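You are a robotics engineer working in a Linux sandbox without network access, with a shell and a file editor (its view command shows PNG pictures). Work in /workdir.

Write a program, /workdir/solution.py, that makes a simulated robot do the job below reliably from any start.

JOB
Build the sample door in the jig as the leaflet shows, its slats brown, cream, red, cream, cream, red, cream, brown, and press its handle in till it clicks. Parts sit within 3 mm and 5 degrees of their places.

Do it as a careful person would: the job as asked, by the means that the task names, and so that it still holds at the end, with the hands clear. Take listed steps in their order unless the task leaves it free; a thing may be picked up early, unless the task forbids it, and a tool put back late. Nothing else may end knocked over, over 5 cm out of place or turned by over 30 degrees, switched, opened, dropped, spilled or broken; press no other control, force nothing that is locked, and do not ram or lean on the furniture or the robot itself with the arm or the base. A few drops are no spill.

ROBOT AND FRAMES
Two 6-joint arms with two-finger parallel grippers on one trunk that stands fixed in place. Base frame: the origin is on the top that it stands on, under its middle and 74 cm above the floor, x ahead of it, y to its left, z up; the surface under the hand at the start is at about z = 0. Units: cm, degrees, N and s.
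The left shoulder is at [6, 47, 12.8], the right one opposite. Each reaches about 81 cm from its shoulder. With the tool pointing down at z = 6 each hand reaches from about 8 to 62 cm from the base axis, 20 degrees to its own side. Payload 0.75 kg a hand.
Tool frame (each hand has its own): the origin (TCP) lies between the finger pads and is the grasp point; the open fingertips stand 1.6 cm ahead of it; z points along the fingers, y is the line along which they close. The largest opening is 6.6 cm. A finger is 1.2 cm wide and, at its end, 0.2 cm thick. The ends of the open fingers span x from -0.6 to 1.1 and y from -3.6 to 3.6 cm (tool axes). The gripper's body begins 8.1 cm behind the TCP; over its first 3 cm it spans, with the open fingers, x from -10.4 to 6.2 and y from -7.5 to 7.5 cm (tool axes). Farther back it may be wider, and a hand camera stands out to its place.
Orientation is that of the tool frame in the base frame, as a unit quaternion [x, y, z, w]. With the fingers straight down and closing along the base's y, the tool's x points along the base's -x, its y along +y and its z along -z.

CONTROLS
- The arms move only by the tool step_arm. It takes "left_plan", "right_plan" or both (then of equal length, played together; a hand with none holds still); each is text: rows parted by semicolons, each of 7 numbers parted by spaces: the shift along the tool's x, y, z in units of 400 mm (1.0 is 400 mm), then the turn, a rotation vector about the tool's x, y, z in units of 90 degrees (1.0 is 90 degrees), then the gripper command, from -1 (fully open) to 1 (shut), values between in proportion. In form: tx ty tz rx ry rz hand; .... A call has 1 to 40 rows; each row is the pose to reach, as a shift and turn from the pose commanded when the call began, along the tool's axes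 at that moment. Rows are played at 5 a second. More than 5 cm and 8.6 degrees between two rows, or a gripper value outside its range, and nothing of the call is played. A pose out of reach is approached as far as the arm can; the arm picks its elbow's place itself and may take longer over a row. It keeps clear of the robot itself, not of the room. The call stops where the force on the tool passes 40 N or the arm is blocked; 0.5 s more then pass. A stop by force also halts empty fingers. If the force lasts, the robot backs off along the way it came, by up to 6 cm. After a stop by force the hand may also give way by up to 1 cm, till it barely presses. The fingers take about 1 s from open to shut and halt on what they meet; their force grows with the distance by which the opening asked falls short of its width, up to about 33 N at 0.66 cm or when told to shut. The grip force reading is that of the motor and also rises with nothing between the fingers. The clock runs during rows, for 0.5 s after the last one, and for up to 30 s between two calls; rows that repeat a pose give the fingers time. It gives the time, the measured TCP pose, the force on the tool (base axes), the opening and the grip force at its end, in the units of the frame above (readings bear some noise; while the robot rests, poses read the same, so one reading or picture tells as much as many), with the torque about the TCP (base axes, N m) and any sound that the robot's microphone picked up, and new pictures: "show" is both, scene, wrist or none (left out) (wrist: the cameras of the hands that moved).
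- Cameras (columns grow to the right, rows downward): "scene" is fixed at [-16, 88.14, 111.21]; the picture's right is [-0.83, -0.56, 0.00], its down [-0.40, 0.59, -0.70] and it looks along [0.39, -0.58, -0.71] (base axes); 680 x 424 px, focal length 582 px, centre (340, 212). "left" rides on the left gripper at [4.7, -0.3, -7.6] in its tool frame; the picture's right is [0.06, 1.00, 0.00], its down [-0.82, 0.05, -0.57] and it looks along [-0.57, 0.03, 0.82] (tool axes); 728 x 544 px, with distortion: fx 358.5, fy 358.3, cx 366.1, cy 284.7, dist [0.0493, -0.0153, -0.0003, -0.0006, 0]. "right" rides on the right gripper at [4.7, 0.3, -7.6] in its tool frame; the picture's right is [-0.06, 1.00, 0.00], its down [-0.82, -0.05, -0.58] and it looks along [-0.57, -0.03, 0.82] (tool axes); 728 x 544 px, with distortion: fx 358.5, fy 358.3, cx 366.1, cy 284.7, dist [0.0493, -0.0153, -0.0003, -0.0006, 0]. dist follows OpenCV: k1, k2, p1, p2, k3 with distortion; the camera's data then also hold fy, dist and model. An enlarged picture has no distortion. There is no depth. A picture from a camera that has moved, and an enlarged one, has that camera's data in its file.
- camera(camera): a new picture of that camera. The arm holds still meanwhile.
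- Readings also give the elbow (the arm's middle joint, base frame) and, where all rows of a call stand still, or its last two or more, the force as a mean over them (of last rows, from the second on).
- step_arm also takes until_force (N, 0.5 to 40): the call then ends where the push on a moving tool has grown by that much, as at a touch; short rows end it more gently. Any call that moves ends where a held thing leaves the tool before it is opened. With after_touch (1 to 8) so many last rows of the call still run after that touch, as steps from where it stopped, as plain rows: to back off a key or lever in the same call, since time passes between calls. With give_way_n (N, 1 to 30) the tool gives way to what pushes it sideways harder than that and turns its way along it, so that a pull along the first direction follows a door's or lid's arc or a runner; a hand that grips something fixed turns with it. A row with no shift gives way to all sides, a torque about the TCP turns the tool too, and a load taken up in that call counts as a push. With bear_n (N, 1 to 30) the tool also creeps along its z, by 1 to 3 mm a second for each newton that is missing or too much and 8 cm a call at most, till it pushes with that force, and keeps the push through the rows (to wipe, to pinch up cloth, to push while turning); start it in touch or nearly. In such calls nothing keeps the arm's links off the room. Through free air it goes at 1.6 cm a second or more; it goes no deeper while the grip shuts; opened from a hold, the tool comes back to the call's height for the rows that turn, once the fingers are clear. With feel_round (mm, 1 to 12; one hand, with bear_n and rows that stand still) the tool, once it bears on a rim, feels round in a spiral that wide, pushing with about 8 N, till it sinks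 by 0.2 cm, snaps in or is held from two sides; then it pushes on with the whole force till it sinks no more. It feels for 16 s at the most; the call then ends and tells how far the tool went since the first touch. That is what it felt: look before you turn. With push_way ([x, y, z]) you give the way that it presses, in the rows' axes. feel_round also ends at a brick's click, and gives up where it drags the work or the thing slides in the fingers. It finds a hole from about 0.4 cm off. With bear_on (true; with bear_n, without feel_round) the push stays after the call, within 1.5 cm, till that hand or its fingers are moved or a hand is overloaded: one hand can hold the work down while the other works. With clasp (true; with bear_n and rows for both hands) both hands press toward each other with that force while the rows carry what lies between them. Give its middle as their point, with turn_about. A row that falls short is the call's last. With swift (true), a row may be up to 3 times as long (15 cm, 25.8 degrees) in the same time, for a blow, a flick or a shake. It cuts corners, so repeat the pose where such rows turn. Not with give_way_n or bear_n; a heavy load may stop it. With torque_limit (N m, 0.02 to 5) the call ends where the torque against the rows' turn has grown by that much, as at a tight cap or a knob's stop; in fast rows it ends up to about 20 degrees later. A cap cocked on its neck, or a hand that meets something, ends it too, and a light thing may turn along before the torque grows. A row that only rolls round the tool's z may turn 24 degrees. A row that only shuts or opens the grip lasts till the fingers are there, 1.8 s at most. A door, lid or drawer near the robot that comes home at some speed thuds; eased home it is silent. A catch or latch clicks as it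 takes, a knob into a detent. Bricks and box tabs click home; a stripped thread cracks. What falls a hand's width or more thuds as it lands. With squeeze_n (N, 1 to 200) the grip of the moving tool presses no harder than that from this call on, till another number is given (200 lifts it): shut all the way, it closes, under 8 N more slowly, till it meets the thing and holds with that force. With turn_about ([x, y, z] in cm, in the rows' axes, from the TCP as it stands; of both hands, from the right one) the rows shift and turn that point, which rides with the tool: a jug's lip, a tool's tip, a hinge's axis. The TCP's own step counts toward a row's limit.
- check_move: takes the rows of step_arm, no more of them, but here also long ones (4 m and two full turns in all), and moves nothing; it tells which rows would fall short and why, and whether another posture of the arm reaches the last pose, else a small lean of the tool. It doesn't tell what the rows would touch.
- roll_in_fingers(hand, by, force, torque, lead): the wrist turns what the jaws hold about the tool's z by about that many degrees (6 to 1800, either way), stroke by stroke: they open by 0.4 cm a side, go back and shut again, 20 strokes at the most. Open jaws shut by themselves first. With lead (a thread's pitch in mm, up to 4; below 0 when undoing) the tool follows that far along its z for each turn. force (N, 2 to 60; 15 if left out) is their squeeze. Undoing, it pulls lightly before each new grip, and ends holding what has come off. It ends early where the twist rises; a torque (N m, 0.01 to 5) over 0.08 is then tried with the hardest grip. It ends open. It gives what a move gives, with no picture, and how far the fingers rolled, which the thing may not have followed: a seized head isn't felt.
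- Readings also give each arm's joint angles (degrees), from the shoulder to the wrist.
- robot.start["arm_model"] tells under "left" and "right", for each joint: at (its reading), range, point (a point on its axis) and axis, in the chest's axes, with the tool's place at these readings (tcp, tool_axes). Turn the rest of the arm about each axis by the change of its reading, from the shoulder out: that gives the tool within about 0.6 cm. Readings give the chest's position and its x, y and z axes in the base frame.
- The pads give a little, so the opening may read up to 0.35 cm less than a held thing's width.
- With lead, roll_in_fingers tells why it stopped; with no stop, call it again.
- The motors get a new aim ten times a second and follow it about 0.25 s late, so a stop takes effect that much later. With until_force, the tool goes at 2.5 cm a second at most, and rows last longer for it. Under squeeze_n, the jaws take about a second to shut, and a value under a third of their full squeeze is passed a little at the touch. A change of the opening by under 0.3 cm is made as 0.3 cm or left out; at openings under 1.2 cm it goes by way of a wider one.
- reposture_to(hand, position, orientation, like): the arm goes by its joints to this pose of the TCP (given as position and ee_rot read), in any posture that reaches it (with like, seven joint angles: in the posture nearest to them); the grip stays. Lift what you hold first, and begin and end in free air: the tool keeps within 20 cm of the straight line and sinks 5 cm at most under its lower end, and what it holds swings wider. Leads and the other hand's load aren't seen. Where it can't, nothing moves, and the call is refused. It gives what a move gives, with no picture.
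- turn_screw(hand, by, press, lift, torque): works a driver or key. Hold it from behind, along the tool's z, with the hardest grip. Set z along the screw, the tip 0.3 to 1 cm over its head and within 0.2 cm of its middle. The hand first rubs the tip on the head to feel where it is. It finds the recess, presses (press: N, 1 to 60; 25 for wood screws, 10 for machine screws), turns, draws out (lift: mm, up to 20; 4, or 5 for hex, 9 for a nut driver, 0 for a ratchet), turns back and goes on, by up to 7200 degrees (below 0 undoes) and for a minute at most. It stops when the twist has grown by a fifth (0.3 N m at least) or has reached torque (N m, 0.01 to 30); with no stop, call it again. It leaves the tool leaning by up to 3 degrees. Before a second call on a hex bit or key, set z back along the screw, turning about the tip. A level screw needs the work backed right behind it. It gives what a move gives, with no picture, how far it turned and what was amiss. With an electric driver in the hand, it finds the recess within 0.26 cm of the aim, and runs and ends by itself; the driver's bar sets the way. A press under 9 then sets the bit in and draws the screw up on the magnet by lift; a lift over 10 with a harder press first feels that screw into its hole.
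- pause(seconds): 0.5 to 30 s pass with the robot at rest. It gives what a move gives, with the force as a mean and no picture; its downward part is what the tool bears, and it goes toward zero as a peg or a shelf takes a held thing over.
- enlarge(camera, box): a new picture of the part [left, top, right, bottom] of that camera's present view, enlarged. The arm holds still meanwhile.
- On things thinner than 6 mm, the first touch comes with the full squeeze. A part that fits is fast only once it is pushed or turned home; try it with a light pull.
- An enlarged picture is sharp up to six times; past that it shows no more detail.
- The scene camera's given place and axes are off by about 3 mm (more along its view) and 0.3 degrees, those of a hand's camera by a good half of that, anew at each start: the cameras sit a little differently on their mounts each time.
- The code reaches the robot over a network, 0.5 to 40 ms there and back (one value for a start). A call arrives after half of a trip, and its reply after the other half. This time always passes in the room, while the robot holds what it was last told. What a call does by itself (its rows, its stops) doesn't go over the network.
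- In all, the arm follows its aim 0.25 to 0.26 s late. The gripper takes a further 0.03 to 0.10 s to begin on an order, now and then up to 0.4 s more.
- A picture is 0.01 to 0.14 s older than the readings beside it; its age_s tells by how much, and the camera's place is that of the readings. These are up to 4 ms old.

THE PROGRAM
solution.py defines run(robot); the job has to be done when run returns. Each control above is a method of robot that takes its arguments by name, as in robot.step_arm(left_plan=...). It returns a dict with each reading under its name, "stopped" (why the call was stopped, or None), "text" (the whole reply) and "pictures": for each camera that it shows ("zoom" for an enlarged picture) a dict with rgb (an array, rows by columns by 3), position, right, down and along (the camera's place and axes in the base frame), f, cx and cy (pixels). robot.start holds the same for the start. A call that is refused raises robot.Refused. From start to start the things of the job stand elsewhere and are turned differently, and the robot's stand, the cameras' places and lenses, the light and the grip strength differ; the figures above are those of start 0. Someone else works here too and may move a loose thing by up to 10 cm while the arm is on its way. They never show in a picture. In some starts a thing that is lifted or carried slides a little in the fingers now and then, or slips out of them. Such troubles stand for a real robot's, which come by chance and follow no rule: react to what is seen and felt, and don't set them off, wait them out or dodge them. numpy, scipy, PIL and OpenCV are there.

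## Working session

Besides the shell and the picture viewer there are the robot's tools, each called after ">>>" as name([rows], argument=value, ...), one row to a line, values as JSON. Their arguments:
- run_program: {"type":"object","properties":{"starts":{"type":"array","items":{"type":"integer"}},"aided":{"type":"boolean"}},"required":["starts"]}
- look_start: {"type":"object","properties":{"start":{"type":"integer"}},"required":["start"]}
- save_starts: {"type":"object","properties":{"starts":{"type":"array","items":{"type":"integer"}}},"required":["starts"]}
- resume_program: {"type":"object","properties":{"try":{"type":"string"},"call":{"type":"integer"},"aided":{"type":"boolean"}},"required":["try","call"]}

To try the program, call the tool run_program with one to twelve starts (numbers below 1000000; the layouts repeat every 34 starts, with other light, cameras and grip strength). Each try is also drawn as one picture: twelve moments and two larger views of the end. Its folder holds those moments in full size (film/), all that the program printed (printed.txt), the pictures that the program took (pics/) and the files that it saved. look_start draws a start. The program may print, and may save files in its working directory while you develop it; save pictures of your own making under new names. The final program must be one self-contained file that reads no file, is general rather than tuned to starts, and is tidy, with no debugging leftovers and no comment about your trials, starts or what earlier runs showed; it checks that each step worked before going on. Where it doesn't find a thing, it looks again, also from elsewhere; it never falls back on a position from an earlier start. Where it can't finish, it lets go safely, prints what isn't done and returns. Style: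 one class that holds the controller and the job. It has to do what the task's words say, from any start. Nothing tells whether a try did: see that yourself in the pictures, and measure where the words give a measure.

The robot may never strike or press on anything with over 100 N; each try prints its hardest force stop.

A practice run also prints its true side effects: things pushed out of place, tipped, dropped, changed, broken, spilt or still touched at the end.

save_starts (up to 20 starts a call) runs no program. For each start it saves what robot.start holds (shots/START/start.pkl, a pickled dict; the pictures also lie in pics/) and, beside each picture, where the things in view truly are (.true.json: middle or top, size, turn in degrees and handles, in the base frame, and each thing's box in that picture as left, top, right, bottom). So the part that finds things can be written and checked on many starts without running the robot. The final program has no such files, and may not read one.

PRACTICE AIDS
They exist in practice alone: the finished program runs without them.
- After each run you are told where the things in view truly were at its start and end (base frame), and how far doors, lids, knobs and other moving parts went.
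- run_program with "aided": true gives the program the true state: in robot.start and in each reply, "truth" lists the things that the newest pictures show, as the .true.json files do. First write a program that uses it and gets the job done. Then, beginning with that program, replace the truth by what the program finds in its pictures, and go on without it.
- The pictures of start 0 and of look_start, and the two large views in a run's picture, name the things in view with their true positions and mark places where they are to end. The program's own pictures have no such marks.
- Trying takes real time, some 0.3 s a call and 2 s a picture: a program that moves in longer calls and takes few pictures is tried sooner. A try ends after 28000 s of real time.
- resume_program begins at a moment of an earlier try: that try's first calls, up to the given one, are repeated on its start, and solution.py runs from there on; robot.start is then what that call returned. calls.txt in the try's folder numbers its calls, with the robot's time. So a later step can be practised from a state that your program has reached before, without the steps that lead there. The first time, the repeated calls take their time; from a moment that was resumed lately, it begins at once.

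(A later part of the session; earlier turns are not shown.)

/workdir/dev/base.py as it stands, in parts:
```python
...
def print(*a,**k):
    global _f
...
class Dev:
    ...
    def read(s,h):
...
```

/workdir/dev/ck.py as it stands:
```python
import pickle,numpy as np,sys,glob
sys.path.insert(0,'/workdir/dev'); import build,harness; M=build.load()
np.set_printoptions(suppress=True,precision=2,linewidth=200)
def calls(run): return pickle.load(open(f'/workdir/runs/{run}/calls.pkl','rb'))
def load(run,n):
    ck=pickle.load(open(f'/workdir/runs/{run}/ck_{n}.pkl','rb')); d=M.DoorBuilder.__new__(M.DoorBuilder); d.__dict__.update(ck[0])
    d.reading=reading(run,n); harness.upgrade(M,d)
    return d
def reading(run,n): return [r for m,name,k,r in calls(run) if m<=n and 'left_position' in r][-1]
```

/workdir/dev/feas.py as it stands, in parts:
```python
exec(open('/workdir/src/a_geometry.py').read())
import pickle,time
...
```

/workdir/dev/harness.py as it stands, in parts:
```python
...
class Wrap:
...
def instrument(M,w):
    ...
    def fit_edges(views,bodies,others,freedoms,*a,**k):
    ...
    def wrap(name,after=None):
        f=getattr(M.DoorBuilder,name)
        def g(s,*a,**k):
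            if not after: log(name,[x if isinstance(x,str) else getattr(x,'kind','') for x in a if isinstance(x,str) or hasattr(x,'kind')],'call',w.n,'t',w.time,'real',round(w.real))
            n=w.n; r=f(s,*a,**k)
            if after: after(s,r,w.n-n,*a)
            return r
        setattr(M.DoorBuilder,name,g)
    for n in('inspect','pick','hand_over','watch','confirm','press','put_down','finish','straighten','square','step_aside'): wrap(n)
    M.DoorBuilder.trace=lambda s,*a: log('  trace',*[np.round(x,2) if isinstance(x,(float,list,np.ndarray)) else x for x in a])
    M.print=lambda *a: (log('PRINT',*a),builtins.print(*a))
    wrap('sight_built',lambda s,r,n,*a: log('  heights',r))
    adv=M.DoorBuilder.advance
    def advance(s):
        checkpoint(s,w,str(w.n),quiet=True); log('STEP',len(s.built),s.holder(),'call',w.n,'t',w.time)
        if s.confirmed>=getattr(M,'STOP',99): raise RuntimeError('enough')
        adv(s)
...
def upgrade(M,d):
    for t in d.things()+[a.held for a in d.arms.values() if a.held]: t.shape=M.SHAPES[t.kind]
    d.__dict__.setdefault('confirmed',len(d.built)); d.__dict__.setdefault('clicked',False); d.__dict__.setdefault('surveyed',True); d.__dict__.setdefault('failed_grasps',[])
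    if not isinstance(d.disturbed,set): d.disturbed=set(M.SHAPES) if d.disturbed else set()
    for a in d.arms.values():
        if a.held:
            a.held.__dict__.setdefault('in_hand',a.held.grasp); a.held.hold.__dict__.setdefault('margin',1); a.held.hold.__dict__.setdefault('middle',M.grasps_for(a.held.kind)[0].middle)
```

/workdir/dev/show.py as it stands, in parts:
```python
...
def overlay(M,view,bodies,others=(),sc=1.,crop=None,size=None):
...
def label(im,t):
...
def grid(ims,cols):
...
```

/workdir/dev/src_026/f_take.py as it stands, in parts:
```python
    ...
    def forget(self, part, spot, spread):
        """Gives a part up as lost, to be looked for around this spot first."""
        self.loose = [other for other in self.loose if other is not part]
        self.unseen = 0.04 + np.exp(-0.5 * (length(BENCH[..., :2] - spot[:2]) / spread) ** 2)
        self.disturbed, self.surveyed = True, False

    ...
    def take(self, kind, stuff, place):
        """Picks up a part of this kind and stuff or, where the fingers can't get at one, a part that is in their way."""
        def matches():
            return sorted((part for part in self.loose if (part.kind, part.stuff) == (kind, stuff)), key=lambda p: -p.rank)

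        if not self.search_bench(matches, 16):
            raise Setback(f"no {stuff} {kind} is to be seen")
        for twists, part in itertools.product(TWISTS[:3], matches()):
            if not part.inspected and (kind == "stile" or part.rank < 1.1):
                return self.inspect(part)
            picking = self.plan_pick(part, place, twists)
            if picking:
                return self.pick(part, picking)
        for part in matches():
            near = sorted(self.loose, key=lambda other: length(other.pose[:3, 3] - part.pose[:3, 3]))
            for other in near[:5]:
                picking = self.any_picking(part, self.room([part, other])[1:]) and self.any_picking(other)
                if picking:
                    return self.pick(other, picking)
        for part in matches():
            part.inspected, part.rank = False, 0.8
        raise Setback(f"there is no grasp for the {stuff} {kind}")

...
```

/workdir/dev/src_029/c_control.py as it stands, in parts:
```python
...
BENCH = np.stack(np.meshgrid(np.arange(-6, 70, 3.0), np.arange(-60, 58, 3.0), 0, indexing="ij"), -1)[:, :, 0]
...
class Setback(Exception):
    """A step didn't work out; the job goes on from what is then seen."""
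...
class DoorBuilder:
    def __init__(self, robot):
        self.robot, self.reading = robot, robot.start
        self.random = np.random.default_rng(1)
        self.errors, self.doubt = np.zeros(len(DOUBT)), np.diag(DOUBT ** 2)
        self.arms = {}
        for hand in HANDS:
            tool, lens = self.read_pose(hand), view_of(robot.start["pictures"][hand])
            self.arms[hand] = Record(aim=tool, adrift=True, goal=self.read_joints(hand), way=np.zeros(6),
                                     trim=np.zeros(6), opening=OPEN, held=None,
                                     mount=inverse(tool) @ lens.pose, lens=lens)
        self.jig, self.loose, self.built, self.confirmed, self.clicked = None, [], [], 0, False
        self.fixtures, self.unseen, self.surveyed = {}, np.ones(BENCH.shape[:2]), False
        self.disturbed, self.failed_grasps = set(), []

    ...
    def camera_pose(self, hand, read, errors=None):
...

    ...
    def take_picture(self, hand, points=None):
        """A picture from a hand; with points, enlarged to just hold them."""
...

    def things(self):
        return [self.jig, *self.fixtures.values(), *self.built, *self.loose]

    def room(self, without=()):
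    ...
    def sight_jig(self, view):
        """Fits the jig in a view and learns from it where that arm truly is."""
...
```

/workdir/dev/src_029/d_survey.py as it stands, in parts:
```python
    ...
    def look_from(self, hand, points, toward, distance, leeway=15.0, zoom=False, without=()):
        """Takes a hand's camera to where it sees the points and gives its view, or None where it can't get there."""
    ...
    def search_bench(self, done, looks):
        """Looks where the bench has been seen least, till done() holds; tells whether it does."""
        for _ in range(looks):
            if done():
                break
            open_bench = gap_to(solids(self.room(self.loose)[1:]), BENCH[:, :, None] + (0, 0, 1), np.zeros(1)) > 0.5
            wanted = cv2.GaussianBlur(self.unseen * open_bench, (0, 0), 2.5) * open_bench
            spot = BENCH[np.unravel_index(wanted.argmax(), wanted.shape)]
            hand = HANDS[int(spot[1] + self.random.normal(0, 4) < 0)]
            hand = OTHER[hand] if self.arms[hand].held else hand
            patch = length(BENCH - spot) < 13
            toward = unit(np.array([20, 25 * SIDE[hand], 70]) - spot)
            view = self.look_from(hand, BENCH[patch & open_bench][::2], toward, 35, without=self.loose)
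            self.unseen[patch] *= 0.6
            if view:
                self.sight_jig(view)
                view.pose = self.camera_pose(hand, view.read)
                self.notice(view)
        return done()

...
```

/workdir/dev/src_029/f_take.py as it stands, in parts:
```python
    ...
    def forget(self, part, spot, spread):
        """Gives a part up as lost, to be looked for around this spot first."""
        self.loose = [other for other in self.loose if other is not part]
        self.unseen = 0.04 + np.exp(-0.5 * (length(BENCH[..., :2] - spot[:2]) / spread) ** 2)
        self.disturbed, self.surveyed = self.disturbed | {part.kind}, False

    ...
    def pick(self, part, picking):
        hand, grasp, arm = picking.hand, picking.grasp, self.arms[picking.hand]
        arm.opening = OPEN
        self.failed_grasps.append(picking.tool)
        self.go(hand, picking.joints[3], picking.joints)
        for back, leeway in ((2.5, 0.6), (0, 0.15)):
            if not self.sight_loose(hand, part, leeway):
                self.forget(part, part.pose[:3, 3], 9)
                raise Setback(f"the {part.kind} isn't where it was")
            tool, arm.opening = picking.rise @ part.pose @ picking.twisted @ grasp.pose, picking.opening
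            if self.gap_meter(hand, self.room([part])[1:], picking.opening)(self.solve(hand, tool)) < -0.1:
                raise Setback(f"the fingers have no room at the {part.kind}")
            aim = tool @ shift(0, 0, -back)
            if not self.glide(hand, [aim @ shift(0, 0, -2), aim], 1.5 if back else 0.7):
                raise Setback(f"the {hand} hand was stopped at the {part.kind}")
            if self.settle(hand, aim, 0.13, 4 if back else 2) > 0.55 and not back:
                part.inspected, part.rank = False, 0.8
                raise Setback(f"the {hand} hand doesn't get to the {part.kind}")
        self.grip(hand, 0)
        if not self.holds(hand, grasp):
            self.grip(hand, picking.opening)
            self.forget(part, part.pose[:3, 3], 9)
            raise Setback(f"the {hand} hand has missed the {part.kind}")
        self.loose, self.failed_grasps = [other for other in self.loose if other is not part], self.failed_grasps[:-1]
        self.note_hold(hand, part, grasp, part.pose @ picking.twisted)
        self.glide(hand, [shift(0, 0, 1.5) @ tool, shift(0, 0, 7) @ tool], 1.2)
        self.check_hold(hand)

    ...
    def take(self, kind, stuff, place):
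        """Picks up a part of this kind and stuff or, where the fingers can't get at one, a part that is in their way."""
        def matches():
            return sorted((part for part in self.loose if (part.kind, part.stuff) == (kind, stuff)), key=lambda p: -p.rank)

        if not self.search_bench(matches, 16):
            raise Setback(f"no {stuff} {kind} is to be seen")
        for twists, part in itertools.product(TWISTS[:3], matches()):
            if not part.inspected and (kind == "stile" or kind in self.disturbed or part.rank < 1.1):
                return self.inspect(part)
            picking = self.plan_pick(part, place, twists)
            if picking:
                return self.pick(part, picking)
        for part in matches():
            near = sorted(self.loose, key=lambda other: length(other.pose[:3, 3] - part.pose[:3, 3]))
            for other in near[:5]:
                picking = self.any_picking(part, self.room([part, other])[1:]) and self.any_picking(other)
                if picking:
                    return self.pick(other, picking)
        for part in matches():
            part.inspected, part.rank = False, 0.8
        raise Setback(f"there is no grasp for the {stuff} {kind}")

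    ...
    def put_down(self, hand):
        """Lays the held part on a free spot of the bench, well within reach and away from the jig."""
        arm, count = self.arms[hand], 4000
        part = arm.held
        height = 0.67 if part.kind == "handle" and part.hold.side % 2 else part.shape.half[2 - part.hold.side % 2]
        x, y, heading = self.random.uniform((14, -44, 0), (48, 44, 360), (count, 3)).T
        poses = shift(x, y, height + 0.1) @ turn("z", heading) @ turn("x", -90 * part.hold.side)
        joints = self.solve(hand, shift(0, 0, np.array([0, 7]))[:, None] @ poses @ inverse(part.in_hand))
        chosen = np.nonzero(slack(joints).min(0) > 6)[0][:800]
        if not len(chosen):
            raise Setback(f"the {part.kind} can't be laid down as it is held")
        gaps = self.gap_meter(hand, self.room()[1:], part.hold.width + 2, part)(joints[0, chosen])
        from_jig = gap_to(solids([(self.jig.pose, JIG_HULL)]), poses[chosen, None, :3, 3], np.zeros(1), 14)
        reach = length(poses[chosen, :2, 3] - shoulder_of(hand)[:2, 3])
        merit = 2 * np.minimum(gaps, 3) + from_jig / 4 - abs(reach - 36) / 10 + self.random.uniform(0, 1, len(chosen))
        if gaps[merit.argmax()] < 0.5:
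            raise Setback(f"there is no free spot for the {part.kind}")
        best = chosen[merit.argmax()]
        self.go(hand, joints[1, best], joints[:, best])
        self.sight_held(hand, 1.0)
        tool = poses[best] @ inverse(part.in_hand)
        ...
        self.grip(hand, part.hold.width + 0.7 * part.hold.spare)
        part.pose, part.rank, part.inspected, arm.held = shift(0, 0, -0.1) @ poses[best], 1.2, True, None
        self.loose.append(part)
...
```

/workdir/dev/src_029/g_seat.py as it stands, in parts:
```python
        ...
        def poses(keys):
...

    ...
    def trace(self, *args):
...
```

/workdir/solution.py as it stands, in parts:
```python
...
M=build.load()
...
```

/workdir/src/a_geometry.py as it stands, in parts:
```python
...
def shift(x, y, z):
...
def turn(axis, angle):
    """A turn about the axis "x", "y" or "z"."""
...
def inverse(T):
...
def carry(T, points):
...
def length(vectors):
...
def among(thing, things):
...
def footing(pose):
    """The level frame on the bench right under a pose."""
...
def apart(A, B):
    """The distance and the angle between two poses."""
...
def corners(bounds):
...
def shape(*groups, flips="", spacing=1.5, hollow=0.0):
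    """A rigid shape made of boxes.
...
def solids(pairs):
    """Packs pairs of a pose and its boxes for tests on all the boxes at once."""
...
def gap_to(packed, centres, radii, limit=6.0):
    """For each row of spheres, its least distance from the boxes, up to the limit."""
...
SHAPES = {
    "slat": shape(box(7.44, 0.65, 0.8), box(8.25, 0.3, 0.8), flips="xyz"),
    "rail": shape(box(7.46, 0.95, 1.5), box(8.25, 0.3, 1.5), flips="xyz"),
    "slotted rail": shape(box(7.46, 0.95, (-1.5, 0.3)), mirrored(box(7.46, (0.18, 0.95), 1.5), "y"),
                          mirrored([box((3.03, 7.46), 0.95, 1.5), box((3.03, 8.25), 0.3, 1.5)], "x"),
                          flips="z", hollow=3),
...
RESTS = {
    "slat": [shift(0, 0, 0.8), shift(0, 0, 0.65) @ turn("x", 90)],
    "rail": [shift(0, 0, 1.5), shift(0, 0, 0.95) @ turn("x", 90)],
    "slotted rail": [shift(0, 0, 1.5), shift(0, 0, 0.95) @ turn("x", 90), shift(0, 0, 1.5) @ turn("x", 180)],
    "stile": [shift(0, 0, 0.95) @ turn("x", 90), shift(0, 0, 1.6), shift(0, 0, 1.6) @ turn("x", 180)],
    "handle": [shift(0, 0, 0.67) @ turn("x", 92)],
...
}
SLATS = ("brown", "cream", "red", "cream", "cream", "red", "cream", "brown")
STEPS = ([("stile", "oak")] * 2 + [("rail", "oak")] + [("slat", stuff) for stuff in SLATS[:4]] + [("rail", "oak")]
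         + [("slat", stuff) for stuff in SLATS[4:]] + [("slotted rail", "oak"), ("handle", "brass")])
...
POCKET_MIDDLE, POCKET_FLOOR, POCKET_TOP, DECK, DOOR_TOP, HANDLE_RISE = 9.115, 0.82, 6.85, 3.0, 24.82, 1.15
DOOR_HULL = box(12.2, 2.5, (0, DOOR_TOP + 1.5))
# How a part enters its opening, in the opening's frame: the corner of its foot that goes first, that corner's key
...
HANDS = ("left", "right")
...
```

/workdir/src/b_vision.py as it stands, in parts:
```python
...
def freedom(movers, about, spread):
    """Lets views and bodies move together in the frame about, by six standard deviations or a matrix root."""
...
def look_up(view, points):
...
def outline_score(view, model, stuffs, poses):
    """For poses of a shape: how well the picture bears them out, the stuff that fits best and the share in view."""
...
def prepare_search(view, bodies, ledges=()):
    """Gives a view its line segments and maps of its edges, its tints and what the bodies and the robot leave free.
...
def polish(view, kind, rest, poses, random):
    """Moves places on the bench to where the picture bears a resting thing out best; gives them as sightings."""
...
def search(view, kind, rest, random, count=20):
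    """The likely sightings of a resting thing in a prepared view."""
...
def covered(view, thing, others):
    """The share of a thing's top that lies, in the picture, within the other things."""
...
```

```bash
cd /workdir; python - <<'E'
def sub(p,*pairs):
    s=open(p).read()
    for a,b in pairs:
        assert s.count(a)==1,(p,a,s.count(a)); s=s.replace(a,b)
    open(p,'w').write(s)
sub('src/a_geometry.py',
('''SLATS = (''','''# How a fallen part may rest on other things: by how much its lower end is raised, and its tilt.
POSTURES = ((0, 0), (0, 6), (0, 13), (0, 22), (1.3, 0), (3, 0), (1.3, 10))
SLATS = ('''),
('''DOOR_HULL =''','''LEDGES = (POCKET_FLOOR, SHAPES["stand"].half[2], DECK)
DOOR_HULL ='''))
sub('src/c_control.py',('self.disturbed, self.failed_grasps = set(), []','self.disturbed, self.failed_grasps = False, []'))
sub('src/f_take.py',
('self.disturbed, self.surveyed = self.disturbed | {part.kind}, False','self.disturbed, self.surveyed = True, False'),
('(kind == "stile" or kind in self.disturbed or part.rank < 1.1)','(kind == "stile" or part.rank < 1.1)'),
('''                part.inspected, part.rank = False, 0.8
                raise Setback(f"the {hand} hand doesn't get to the {part.kind}")''','''                part.doubtful = True
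                raise Setback(f"the {hand} hand doesn't get to the {part.kind}")''') if 0 else
('''part.pose, part.rank, part.inspected, arm.held = shift(0, 0, -0.1) @ poses[best], 1.2, True, None''',
 '''part.pose, part.rank, arm.held = shift(0, 0, -0.1) @ poses[best], 1.2, None
        part.inspected = part.examined = True'''))
sub('src/d_survey.py',
('''                self.notice(view)
        return done()''','''                if self.disturbed:
                    self.hunt(view)
                self.notice(view)
        return done()'''))
sub('dev/harness.py',
("    if not isinstance(d.disturbed,set): d.disturbed=set(M.SHAPES) if d.disturbed else set()","    d.disturbed=bool(d.disturbed)\n    for t in d.things()+[a.held for a in d.arms.values() if a.held]: t.__dict__.setdefault('examined',False)"),
("for n in('inspect','pick',","for n in('inspect','examine','pick',"))
E
python dev/edit.py <<'E'
@@ missing
    def fixed(self):
        return [self.jig, *self.fixtures.values(), *self.built]

    def recheck(self, view, part):
        """A known part as a prepared view bears it out."""
        return polish(view, part.kind, inverse(footing(part.pose)) @ part.pose, footing(part.pose)[None], self.random)[0]

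    def notice(self, view):
        """Brings what is known of the bench up to date with a view."""
        prepare_search(view, self.fixed())
        kinds = {kind for kind, _ in STEPS[len(self.built):]} | ({"stand"} - set(self.fixtures))
        sightings, kept = [sighting for kind in sorted(kinds) for sighting in search(view, kind, RESTS[kind][0], self.random)], []
        for sighting in sorted(sightings, key=lambda sighting: -sighting.rank):
            if sighting.score > 0.5 and sighting.share > 0.45 and covered(view, sighting, kept) < 0.3:
                kept.append(sighting)
        for part in self.loose:
            again = self.recheck(view, part)
            if again.share > 0.75 and covered(view, part, [other for other in self.loose if other is not part]) < 0.2:
                part.rank = min(part.rank, again.rank + 0.2)
        self.loose = [part for part in self.loose if part.rank > 0.75]
        for sighting in kept:
            rivals = [part for part in self.loose if overlap(view, sighting, part) > 0.4]
            if sighting.kind == "stand":
                if sighting.rank > 1:
                    self.fixtures["stand"] = sighting
            elif sighting.rank > max([0.75] + [np.inf if part.examined else part.rank for part in rivals]):
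                self.loose = [part for part in self.loose if not among(part, rivals)] + [sighting]
        near = length(BENCH - view.pose[:3, 3]) < 55
        self.unseen *= 1 - 0.85 * cv2.blur((look_up(view, BENCH)[1] & near).astype(float), (3, 3)) ** 2

    def strays(self, view):
        """The best sighting of a missing part in any posture that it may have fallen into, with its near rivals."""
        prepare_search(view, self.fixed(), LEDGES)
        known, missing, found = [part for part in self.loose if self.recheck(view, part).score > 0.6], self.missing(), []
        for kind in sorted({kind for kind, _ in missing}):
            for rest, (rise, tilt) in itertools.product(RESTS[kind], POSTURES):
                rest = shift(0, 0, rise + SHAPES[kind].half[0] * np.sin(np.radians(tilt))) @ turn("y", tilt) @ rest
                found += [stray for stray in search(view, kind, rest, self.random, 6)
                          if (kind, stray.stuff) in missing and stray.score > 0.42 and stray.rank > 0.6
                          and covered(view, stray, known) < 0.5]
        found.sort(key=lambda stray: -stray.rank)
        return [stray for stray in found if overlap(view, stray, found[0]) > 0.5][:6]

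    def locate(self, strays, views):
        """Fits each guess at a stray part freely in all the views, also turned over; gives the best fit, or None."""
        fits, others, cameras = [], self.things(), [view.pose for view in views]
        for stray in strays:
            free = freedom([stray], stray.pose, [1, 1, 1, 10, 7, 7])
            fit_edges(views, [stray], others, [free, *map(self.camera_freedom, views)])
            for over in (0, 180) if stray.shape.hollow else (0,):
                pose = stray.pose @ turn("x", over)
                scores, _, shares = np.array([outline_score(view, stray.shape, [stray.stuff], pose[None]) for view in views])[..., 0].T
                score = scores @ shares / (shares.sum() + 0.01)
                self.trace("locate", stray.kind, stray.rank, over, stray.shown, stray.found, score, shares, pose[:3, 3], pose[2, :3])
                if stray.shown > 30 and stray.found > 0.6 and score > 0.45:
                    fits.append((stray.found + 2 * score, len(fits), stray, pose))
        for view, pose in zip(views, cameras):
            view.pose = pose
        if not fits:
            return None
        *_, stray, stray.pose = max(fits)
        for rest in RESTS[stray.kind]:
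            for level in footing(stray.pose) @ turn("z", np.array([0, 180]))[:, None] @ rest @ stray.shape.flips:
                far, angle = apart(level, stray.pose)
                stray.pose = next(iter(level[(far < 0.4) & (angle < 4)]), stray.pose)
        return stray

    def hunt(self, view):
        """Looks in a view for a missing part, however it lies, and makes sure of it from both its sides."""
        strays, views = self.strays(view), [view]
        if not strays:
            return
        stray = strays[0]
        spot, side = stray.pose[:3, 3], footing(stray.pose)[:3, 1]
        self.loose.append(stray)
        for sign in (1, -1):
            looks = (self.look_from(hand, carry(stray.pose, corners(stray.shape.bounds)), sign * side + (0, 0, 1.3), 26, 12,
                                    without=[stray]) for hand in HANDS[::1 if spot[1] > 0 else -1])
            views += itertools.islice(filter(None, looks), 1)
        self.loose.pop()
        for other in views[1:]:
            prepare_search(other, self.fixed(), LEDGES)
        stray = self.locate(strays, views) if len(views) > 1 else None
        if stray:
            stray.rank, stray.inspected, stray.examined = 1.3, True, True
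            self.loose = [part for part in self.loose if min(overlap(other, stray, part) for other in views) < 0.5] + [stray]
@@ covered
def overlap(view, thing, other):
    return max(covered(view, thing, [other]), covered(view, other, [thing]))
E
python - <<'E'
p='/workdir/src/c_control.py'; s=open(p).read()
s=s.replace('''    def things(self):
        return [self.jig, *self.fixtures.values(), *self.built, *self.loose]
''','''    def fixed(self):
        return [self.jig, *self.fixtures.values(), *self.built]

    def things(self):
        return self.fixed() + self.loose
''')
open(p,'w').write(s)
p='/workdir/src/d_survey.py'; s=open(p).read()
s=s.replace('''    def fixed(self):
        return [self.jig, *self.fixtures.values(), *self.built]

''','')
open(p,'w').write(s)
E
cat >> dev/ck.py <<'E'
import json,cv2,show
def pictures(run):
    F=sorted(f for f in glob.glob(f'/workdir/runs/{run}/pics/*.png') if not f.split('/')[-1].startswith('000_')); F.sort(key=lambda f:int(f.split('/')[-1].split('_')[0]))
    C=[(n,k['camera'],name) for n,name,k,r in calls(run) if name in('camera','enlarge')]
    assert len(F)==len(C),(len(F),len(C))
    return {n:(h,f) for (n,h,_),f in zip(C,F)}
def view_at(d,run,n,P=None,C=None):
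    h,f=(P or pictures(run))[n]; j=json.load(open(f[:-4]+'.json')); j['rgb']=cv2.imread(f)[...,::-1].copy()
    d.reading=[r for m,name,k,r in (C or calls(run)) if m<=n and 'left_position' in r][-1]
    class R:
        camera=staticmethod(lambda camera:dict(pictures={camera:j}))
    d.robot=R; return d.take_picture(h)
E
cd dev; python - <<'E'
from ck import *
for run,a,b in[('029_start57',180,217),('029_start65',55,62),('029_start65',472,530),('029_start65',930,956),('026_start55',695,731)]:
    P=pictures(run); print(run,[(n,h[0]) for n,(h,f) in P.items() if a<=n<=b])
E
./lg.sh 029_start57 | grep DROP | cut -c1-250
```

```text
029_start57 [(181, 'r'), (182, 'l'), (188, 'r'), (196, 'l'), (198, 'r'), (200, 'l'), (202, 'l'), (204, 'r'), (206, 'r'), (208, 'l'), (210, 'r'), (212, 'r'), (214, 'l'), (217, 'r')]
029_start65 [(60, 'l'), (62, 'r')]
029_start65 [(472, 'r'), (474, 'r'), (476, 'r'), (478, 'r'), (480, 'l'), (482, 'r'), (484, 'r'), (486, 'l'), (488, 'r'), (490, 'r'), (492, 'r'), (494, 'l'), (496, 'r'), (498, 'r'), (500, 'l'), (502, 'l'), (504, 'r'), (507, 'r'), (510, 'r'), (512, 'r'), (514, 'r'), (516, 'r'), (518, 'l'), (520, 'l'), (522, 'l'), (524, 'r'), (526, 'r'), (528, 'l'), (530, 'r')]
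029_start65 [(936, 'l'), (938, 'l'), (940, 'l'), (942, 'l'), (944, 'r'), (946, 'l'), (948, 'l'), (950, 'r'), (952, 'r'), (954, 'r'), (956, 'l')]
026_start55 [(699, 'r'), (701, 'r'), (703, 'r'), (706, 'r'), (709, 'r'), (711, 'r'), (713, 'r'), (715, 'l'), (717, 'r'), (719, 'r'), (722, 'r'), (724, 'r'), (728, 'r'), (730, 'r')]
STEP 1 right call 112 t 178.4 | watch ['stile'] call 113;   DROP stile call 115 [ 49. -21.  17.] [-0.6 -0.7 -0.4] jig [41. 10.]; PRINT Part 2: the right arm was stopped on its way.;
STEP 2 right call 187 t 299.8 | watch ['rail'] call 188;   DROP rail call 190 [31.  3. 28.] [-0.5 -0.5 -0.7] jig [41. 10.];   note ['heard: thud']; PRINT Part 3: the right arm was stopped on its way.;
```

```bash
cd /workdir/dev; cat > t_stray.py <<'E'
from ck import *
import time
run,ck=sys.argv[1],int(sys.argv[2]); P=pictures(run); C=calls(run); d=load(run,ck); ims=[]
for a in sys.argv[3:]:
    if a.startswith('-'):
        d.loose=[p for p in d.loose if p.kind!=a[1:]]
print(d.missing(),[(p.kind,p.stuff,p.pose[:2,3].round().tolist()) for p in d.loose if p.kind!='slat'])
for n in [int(a) for a in sys.argv[3:] if a[0]!='-']:
    v=view_at(d,run,n,P,C); d.sight_jig(v); v.pose=d.camera_pose(v.hand,v.read); t=time.time(); S=d.strays(v)
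    print(n,'%.1fs'%(time.time()-t),' | '.join(f'{s.stuff} {s.kind} {s.pose[:3,3].round(1)} t{np.degrees(np.arcsin(abs(s.pose[2,0]))):.0f} u{s.pose[2,2]:.0f} s{s.score:.2f} sh{s.share:.2f}' for s in S[:3]))
    im=show.overlay(M,v,S[:1]) if S else v.rgb[...,::-1].copy(); ims.append(show.label(cv2.resize(im,None,fx=.66,fy=.66,interpolation=cv2.INTER_AREA),str(n)))
cv2.imwrite('/tmp/m1.png',show.grid(ims,3))
E
python t_stray.py 029_start57 194 196 198 200 202 204 206 208 210 212
```

```text
Counter({('rail', 'oak'): 1}) [('handle', 'brass', [55.0, 1.0]), ('rail', 'oak', [14.0, -30.0]), ('slotted rail', 'oak', [53.0, -37.0])]
196 0.9s oak rail [41.9 10.9  4. ] t22 u0 s0.78 sh0.65 | oak rail [41.8 10.9  2.8] t13 u0 s0.78 sh0.56 | oak rail [40.5 11.   3.7] t10 u0 s0.63 sh0.74
198 1.0s oak rail [38.2 11.7  3.7] t10 u0 s0.79 sh0.58 | oak rail [38.2 12.6  2.8] t13 u0 s0.79 sh0.57 | oak rail [37.7 12.4  2.8] t13 u0 s0.77 sh0.59
200 1.1s oak rail [33.4 18.9  0.9] t0 u0 s0.45 sh0.58
202 0.5s 
204 0.7s 
206 0.5s 
208 0.9s 
210 0.9s 
212 0.5s 
```

View /tmp/m1.png

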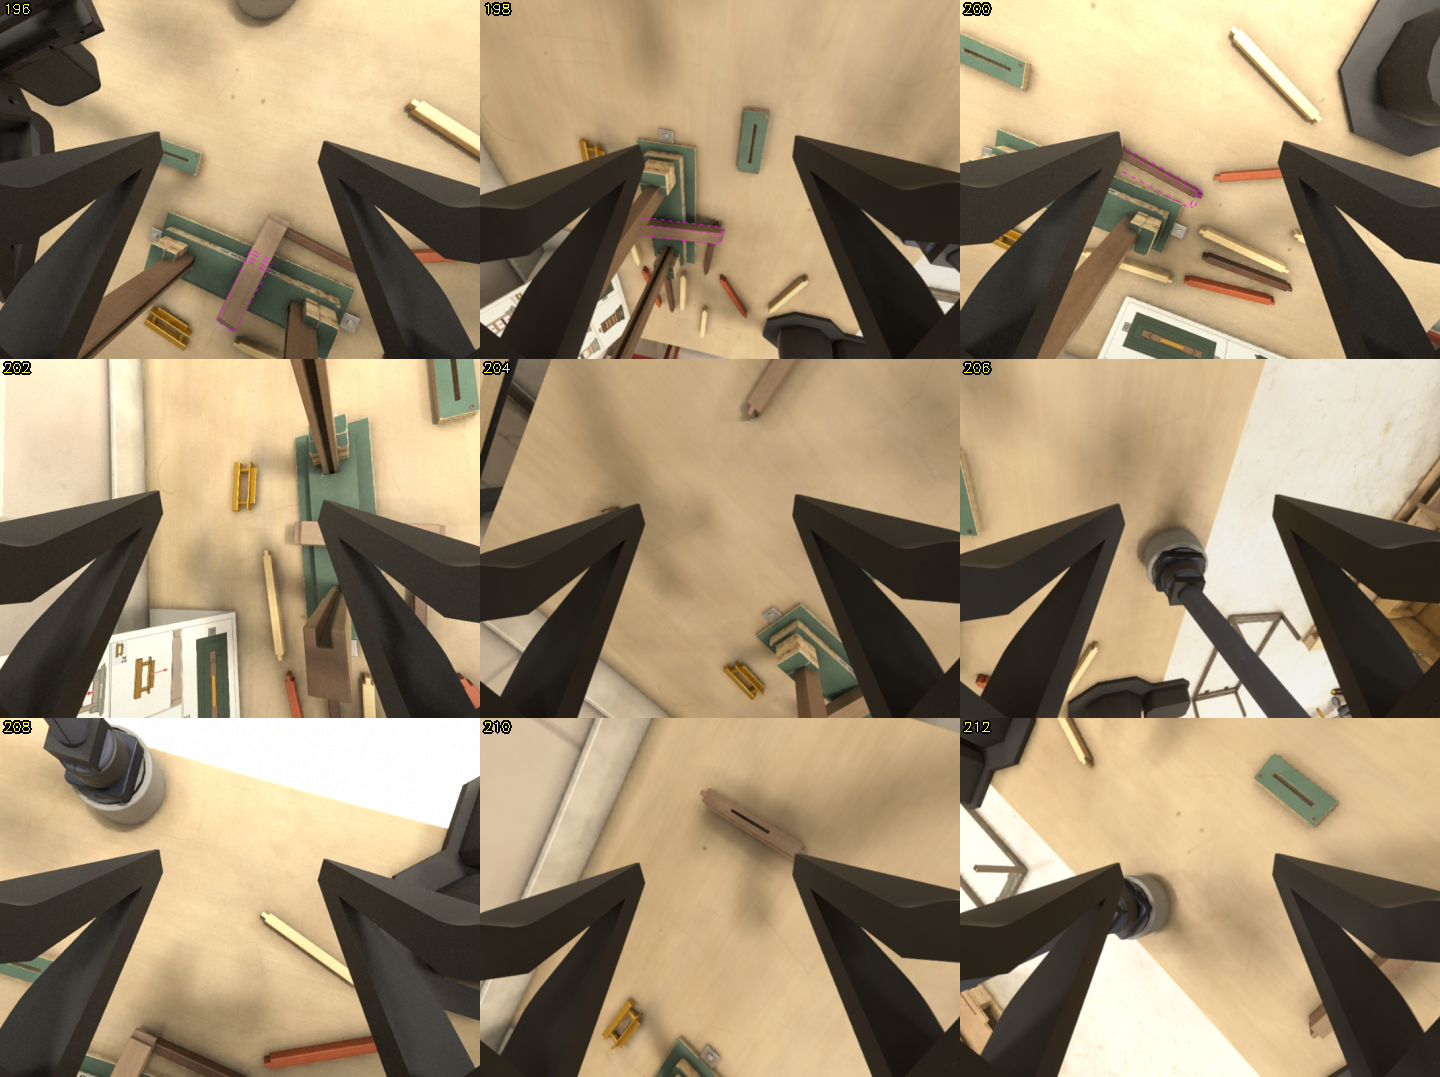

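```bash
cd /workdir; python dev/edit.py <<'E'
@@ recheck
    def possible(self, part):
        """Whether a part in this pose stays out of the bench and of what is fixed on it."""
        packed = solids([(np.eye(4), TABLE)] + [(thing.pose, thing.shape.boxes) for thing in self.fixed()])
        return gap_to(packed, carry(part.pose, part.shape.spheres[:, :3]), np.zeros(1)) > 0.25

    def strays(self, view):
        """The best sighting of a missing part in any posture that it may have fallen into, with its near rivals."""
        prepare_search(view, self.fixed(), LEDGES)
        known, missing, found = [part for part in self.loose if self.recheck(view, part).score > 0.6], self.missing(), []
        for kind in sorted({kind for kind, _ in missing}):
            for rest, (rise, tilt) in itertools.product(RESTS[kind], POSTURES):
                rest = shift(0, 0, rise + SHAPES[kind].half[0] * np.sin(np.radians(tilt))) @ turn("y", tilt) @ rest
                found += [stray for stray in search(view, kind, rest, self.random, 8)
                          if (kind, stray.stuff) in missing and stray.score > 0.45 and stray.rank > 0.65
                          and covered(view, stray, known) < 0.5 and self.possible(stray)]
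        found.sort(key=lambda stray: -stray.rank)
        return [stray for stray in found if overlap(view, stray, found[0]) > 0.5][:6]
E
sed -i 's/if stray.shown > 30 and stray.found > 0.6 and score > 0.45:/if stray.shown > 30 and stray.found > 0.6 and score > 0.45 and self.possible(stray):/' src/d_survey.py
cd dev; cat >> t_stray.py <<'E'
if '+' in os.environ.get('L',''):
    M.DoorBuilder.trace=lambda s,*a: print('   ',*[np.round(x,2) if isinstance(x,(float,list,np.ndarray)) else x for x in a])
    V=[view_at(d,run,int(n),P,C) for n in os.environ['L'].split('+')]
    for v in V[1:]: M.prepare_search(v,d.fixed(),M.LEDGES)
    s=d.locate(d.strays(V[0]),V); print(s and s.pose)
    if s: cv2.imwrite('/tmp/m2.png',show.grid([show.overlay(M,v,[s],d.fixed(),crop=40,size=(480,360)) for v in V],3))
E
sed -i 's/^import time/import time,os/' t_stray.py
L=196+198+202 python t_stray.py 029_start57 194 196 198; L=60+62 python t_stray.py 029_start65 58 60 62;  L=699+701+709 python t_stray.py 026_start55 696 699 709 719; python t_stray.py 029_start65 934 936 938 940 942 944 946 948 950 952
```

```text
Counter({('rail', 'oak'): 1}) [('handle', 'brass', [55.0, 1.0]), ('rail', 'oak', [14.0, -30.0]), ('slotted rail', 'oak', [53.0, -37.0])]
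196 0.9s oak rail [32.4 21.1  1.5] t0 u1 s0.67 sh0.41 | oak rail [32.2 21.1  1.5] t0 u1 s0.66 sh0.41 | oak rail [32.2 21.1  1.5] t0 u1 s0.66 sh0.39
198 1.1s oak rail [38.1 11.7  3.7] t10 u0 s0.80 sh0.58 | oak rail [38.1 11.8  3.7] t10 u0 s0.79 sh0.56 | oak rail [37.9 11.3  4. ] t0 u0 s0.74 sh0.59
    locate rail 0.7 0 76.0 0.54 0.14 [0.51 0.97 0.  ] [32.47 20.38  0.51] [-0.15 -0.22  0.96]
    locate rail 0.7 0 74.0 0.54 -0.08 [0.38 0.97 0.  ] [31.98 21.91  1.5 ] [-0.    0.05  1.  ]
    locate rail 0.69 0 61.0 0.43 -0.23 [0.39 0.97 0.  ] [31.52 21.1   2.81] [-0.05  0.24  0.97]
    locate rail 0.69 0 73.0 0.44 -0.27 [0.33 0.97 0.  ] [31.3  22.    1.85] [-0.05 -0.01  1.  ]
    locate rail 0.68 0 81.0 0.56 0.06 [0.47 0.96 0.  ] [32.11 20.91  1.06] [-0.19  0.11  0.98]
    locate rail 0.67 0 71.0 0.35 -0.27 [0.49 0.97 0.  ] [30.99 17.83  0.63] [-0.09  0.01  1.  ]
None
Counter({('slotted rail', 'oak'): 1}) [('stile', 'oak', [48.0, -30.0]), ('stile', 'oak', [46.0, -16.0]), ('rail', 'oak', [21.0, -30.0]), ('rail', 'oak', [22.0, 17.0]), ('handle', 'brass', [30.0, 5.0])]
60 1.6s oak slotted rail [30.7 -9.2  1.8] t6 u0 s0.79 sh0.87 | oak slotted rail [30.4 -8.   3.7] t10 u0 s0.75 sh0.88 | oak slotted rail [30.4 -8.6  2.8] t13 u0 s0.75 sh0.88
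62 1.8s oak slotted rail [25.9  5.6  4.2] t10 u-1 s0.92 sh0.31 | oak slotted rail [26.5  7.9  4.5] t0 u1 s0.82 sh0.43 | oak slotted rail [24.   8.1  3.3] t13 u-1 s0.87 sh0.33
    locate slotted rail 1.07 0 81.0 0.81 0.56 [0.84 0.29] [30.62 -9.44  1.75] [-0.09  1.    0.  ]
    locate slotted rail 1.07 180 81.0 0.81 0.55 [0.8  0.29] [30.62 -9.44  1.75] [-0.09 -1.   -0.  ]
    locate slotted rail 1.06 0 83.0 0.84 0.67 [0.87 0.31] [30.55 -9.27  1.99] [-0.13  0.99 -0.01]
    locate slotted rail 1.06 180 83.0 0.84 0.6 [0.85 0.31] [30.55 -9.27  1.99] [-0.13 -0.99  0.01]
    locate slotted rail 1.04 0 83.0 0.86 0.67 [0.87 0.31] [30.56 -9.3   1.94] [-0.13  0.99 -0.01]
    locate slotted rail 1.04 180 83.0 0.86 0.6 [0.85 0.31] [30.56 -9.3   1.94] [-0.13 -0.99  0.01]
    locate slotted rail 0.99 0 80.0 0.8 0.6 [0.86 0.28] [30.52 -8.93  2.35] [-0.16  0.99 -0.03]
    locate slotted rail 0.99 180 80.0 0.8 0.55 [0.85 0.31] [30.52 -8.93  2.35] [-0.16 -0.99  0.03]
    locate slotted rail 0.96 0 89.0 0.76 0.61 [0.85 0.31] [30.53 -9.26  1.96] [0.14 0.99 0.01]
    locate slotted rail 0.96 180 89.0 0.76 0.67 [0.87 0.31] [30.53 -9.26  1.96] [ 0.14 -0.99 -0.01]
    locate slotted rail 0.94 0 83.0 0.86 0.67 [0.87 0.31] [30.54 -9.28  1.97] [-0.13  0.99 -0.01]
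    locate slotted rail 0.94 180 83.0 0.86 0.6 [0.85 0.31] [30.54 -9.28  1.97] [-0.13 -0.99  0.01]
[[ 0.98  0.13  0.15 30.56]
 [ 0.15  0.01 -0.99 -9.3 ]
 [-0.13  0.99 -0.01  1.94]
 [ 0.    0.    0.    1.  ]]
Counter({('slotted rail', 'oak'): 1}) [('handle', 'brass', [19.0, -37.0])]
699 1.3s oak slotted rail [ 29.  -10.8   2.8] t0 u-1 s0.71 sh0.84 | oak slotted rail [ 29.2 -10.5   2.4] t6 u-1 s0.72 sh0.83 | oak slotted rail [ 29.  -10.8   2.8] t0 u-1 s0.71 sh0.84
709 1.3s oak slotted rail [ 29.1 -10.5   2.4] t6 u-1 s0.73 sh0.81 | oak slotted rail [ 28.9 -11.    2.8] t0 u-1 s0.68 sh0.83 | oak slotted rail [ 28.8 -11.    2.8] t0 u-1 s0.66 sh0.81
719 1.1s oak slotted rail [ 29.4 -10.4   2.4] t6 u-1 s0.62 sh0.77 | oak slotted rail [ 29.4 -10.4   2.4] t6 u-1 s0.61 sh0.78 | oak slotted rail [ 29.4 -10.4   2.4] t6 u-1 s0.61 sh0.77
    locate slotted rail 1.01 0 153.0 0.97 0.72 [0.78 0.65 0.79] [ 29.3  -10.48   2.04] [-0.07  0.04 -1.  ]
    locate slotted rail 1.01 180 153.0 0.97 0.46 [0.82 0.68 0.82] [ 29.3  -10.48   2.04] [-0.07 -0.04  1.  ]
    locate slotted rail 1.0 0 153.0 0.97 0.75 [0.78 0.65 0.79] [ 29.31 -10.49   2.03] [ 0.07 -0.03 -1.  ]
    locate slotted rail 1.0 180 153.0 0.97 0.45 [0.82 0.68 0.82] [ 29.31 -10.49   2.03] [0.07 0.03 1.  ]
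    locate slotted rail 0.99 0 153.0 0.97 0.72 [0.78 0.65 0.79] [ 29.31 -10.48   2.02] [-0.07  0.03 -1.  ]
    locate slotted rail 0.99 180 153.0 0.97 0.46 [0.82 0.68 0.82] [ 29.31 -10.48   2.02] [-0.07 -0.03  1.  ]
    locate slotted rail 0.97 0 153.0 0.97 0.74 [0.78 0.65 0.79] [ 29.31 -10.49   2.03] [ 0.07 -0.03 -1.  ]
    locate slotted rail 0.97 180 153.0 0.97 0.45 [0.82 0.68 0.82] [ 29.31 -10.49   2.03] [0.07 0.03 1.  ]
    locate slotted rail 0.97 0 153.0 0.98 0.73 [0.78 0.65 0.79] [ 29.31 -10.49   2.03] [-0.07  0.03 -1.  ]
    locate slotted rail 0.97 180 153.0 0.98 0.47 [0.82 0.68 0.82] [ 29.31 -10.49   2.03] [-0.07 -0.03  1.  ]
    locate slotted rail 0.91 0 153.0 0.95 0.73 [0.79 0.65 0.81] [ 29.32 -10.49   2.04] [-0.07  0.03 -1.  ]
    locate slotted rail 0.91 180 153.0 0.95 0.47 [0.82 0.68 0.84] [ 29.32 -10.49   2.04] [-0.07 -0.03  1.  ]
[[ -0.45  -0.89  -0.    29.31]
 [ -0.89   0.45  -0.08 -10.49]
 [  0.07  -0.03  -1.     2.03]
 [  0.     0.     0.     1.  ]]
Counter({('slat', 'brown'): 1, ('slat', 'cream'): 1, ('slotted rail', 'oak'): 1}) [('handle', 'brass', [30.0, 5.0])]
936 0.6s brown slat [55.4 30.4  3.6] t0 u0 s0.76 sh0.37
938 0.5s 
940 1.1s 
942 0.5s 
944 0.5s 
946 0.6s brown slat [57.  29.5  0.8] t0 u1 s0.62 sh0.40
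948 2.0s oak slotted rail [23.7 -5.9  3.9] t0 u0 s0.77 sh0.57 | oak slotted rail [23.5 -7.2  2.3] t0 u0 s0.75 sh0.59 | oak slotted rail [23.9 -6.   3.7] t10 u0 s0.75 sh0.53
950 1.0s 
952 1.4s oak slotted rail [22.9 -7.3  1.8] t6 u0 s0.70 sh0.57 | oak slotted rail [22.9 -8.2  3.7] t10 u0 s0.72 sh0.51 | oak slotted rail [22.7 -7.5  2.3] t0 u0 s0.65 sh0.59
```

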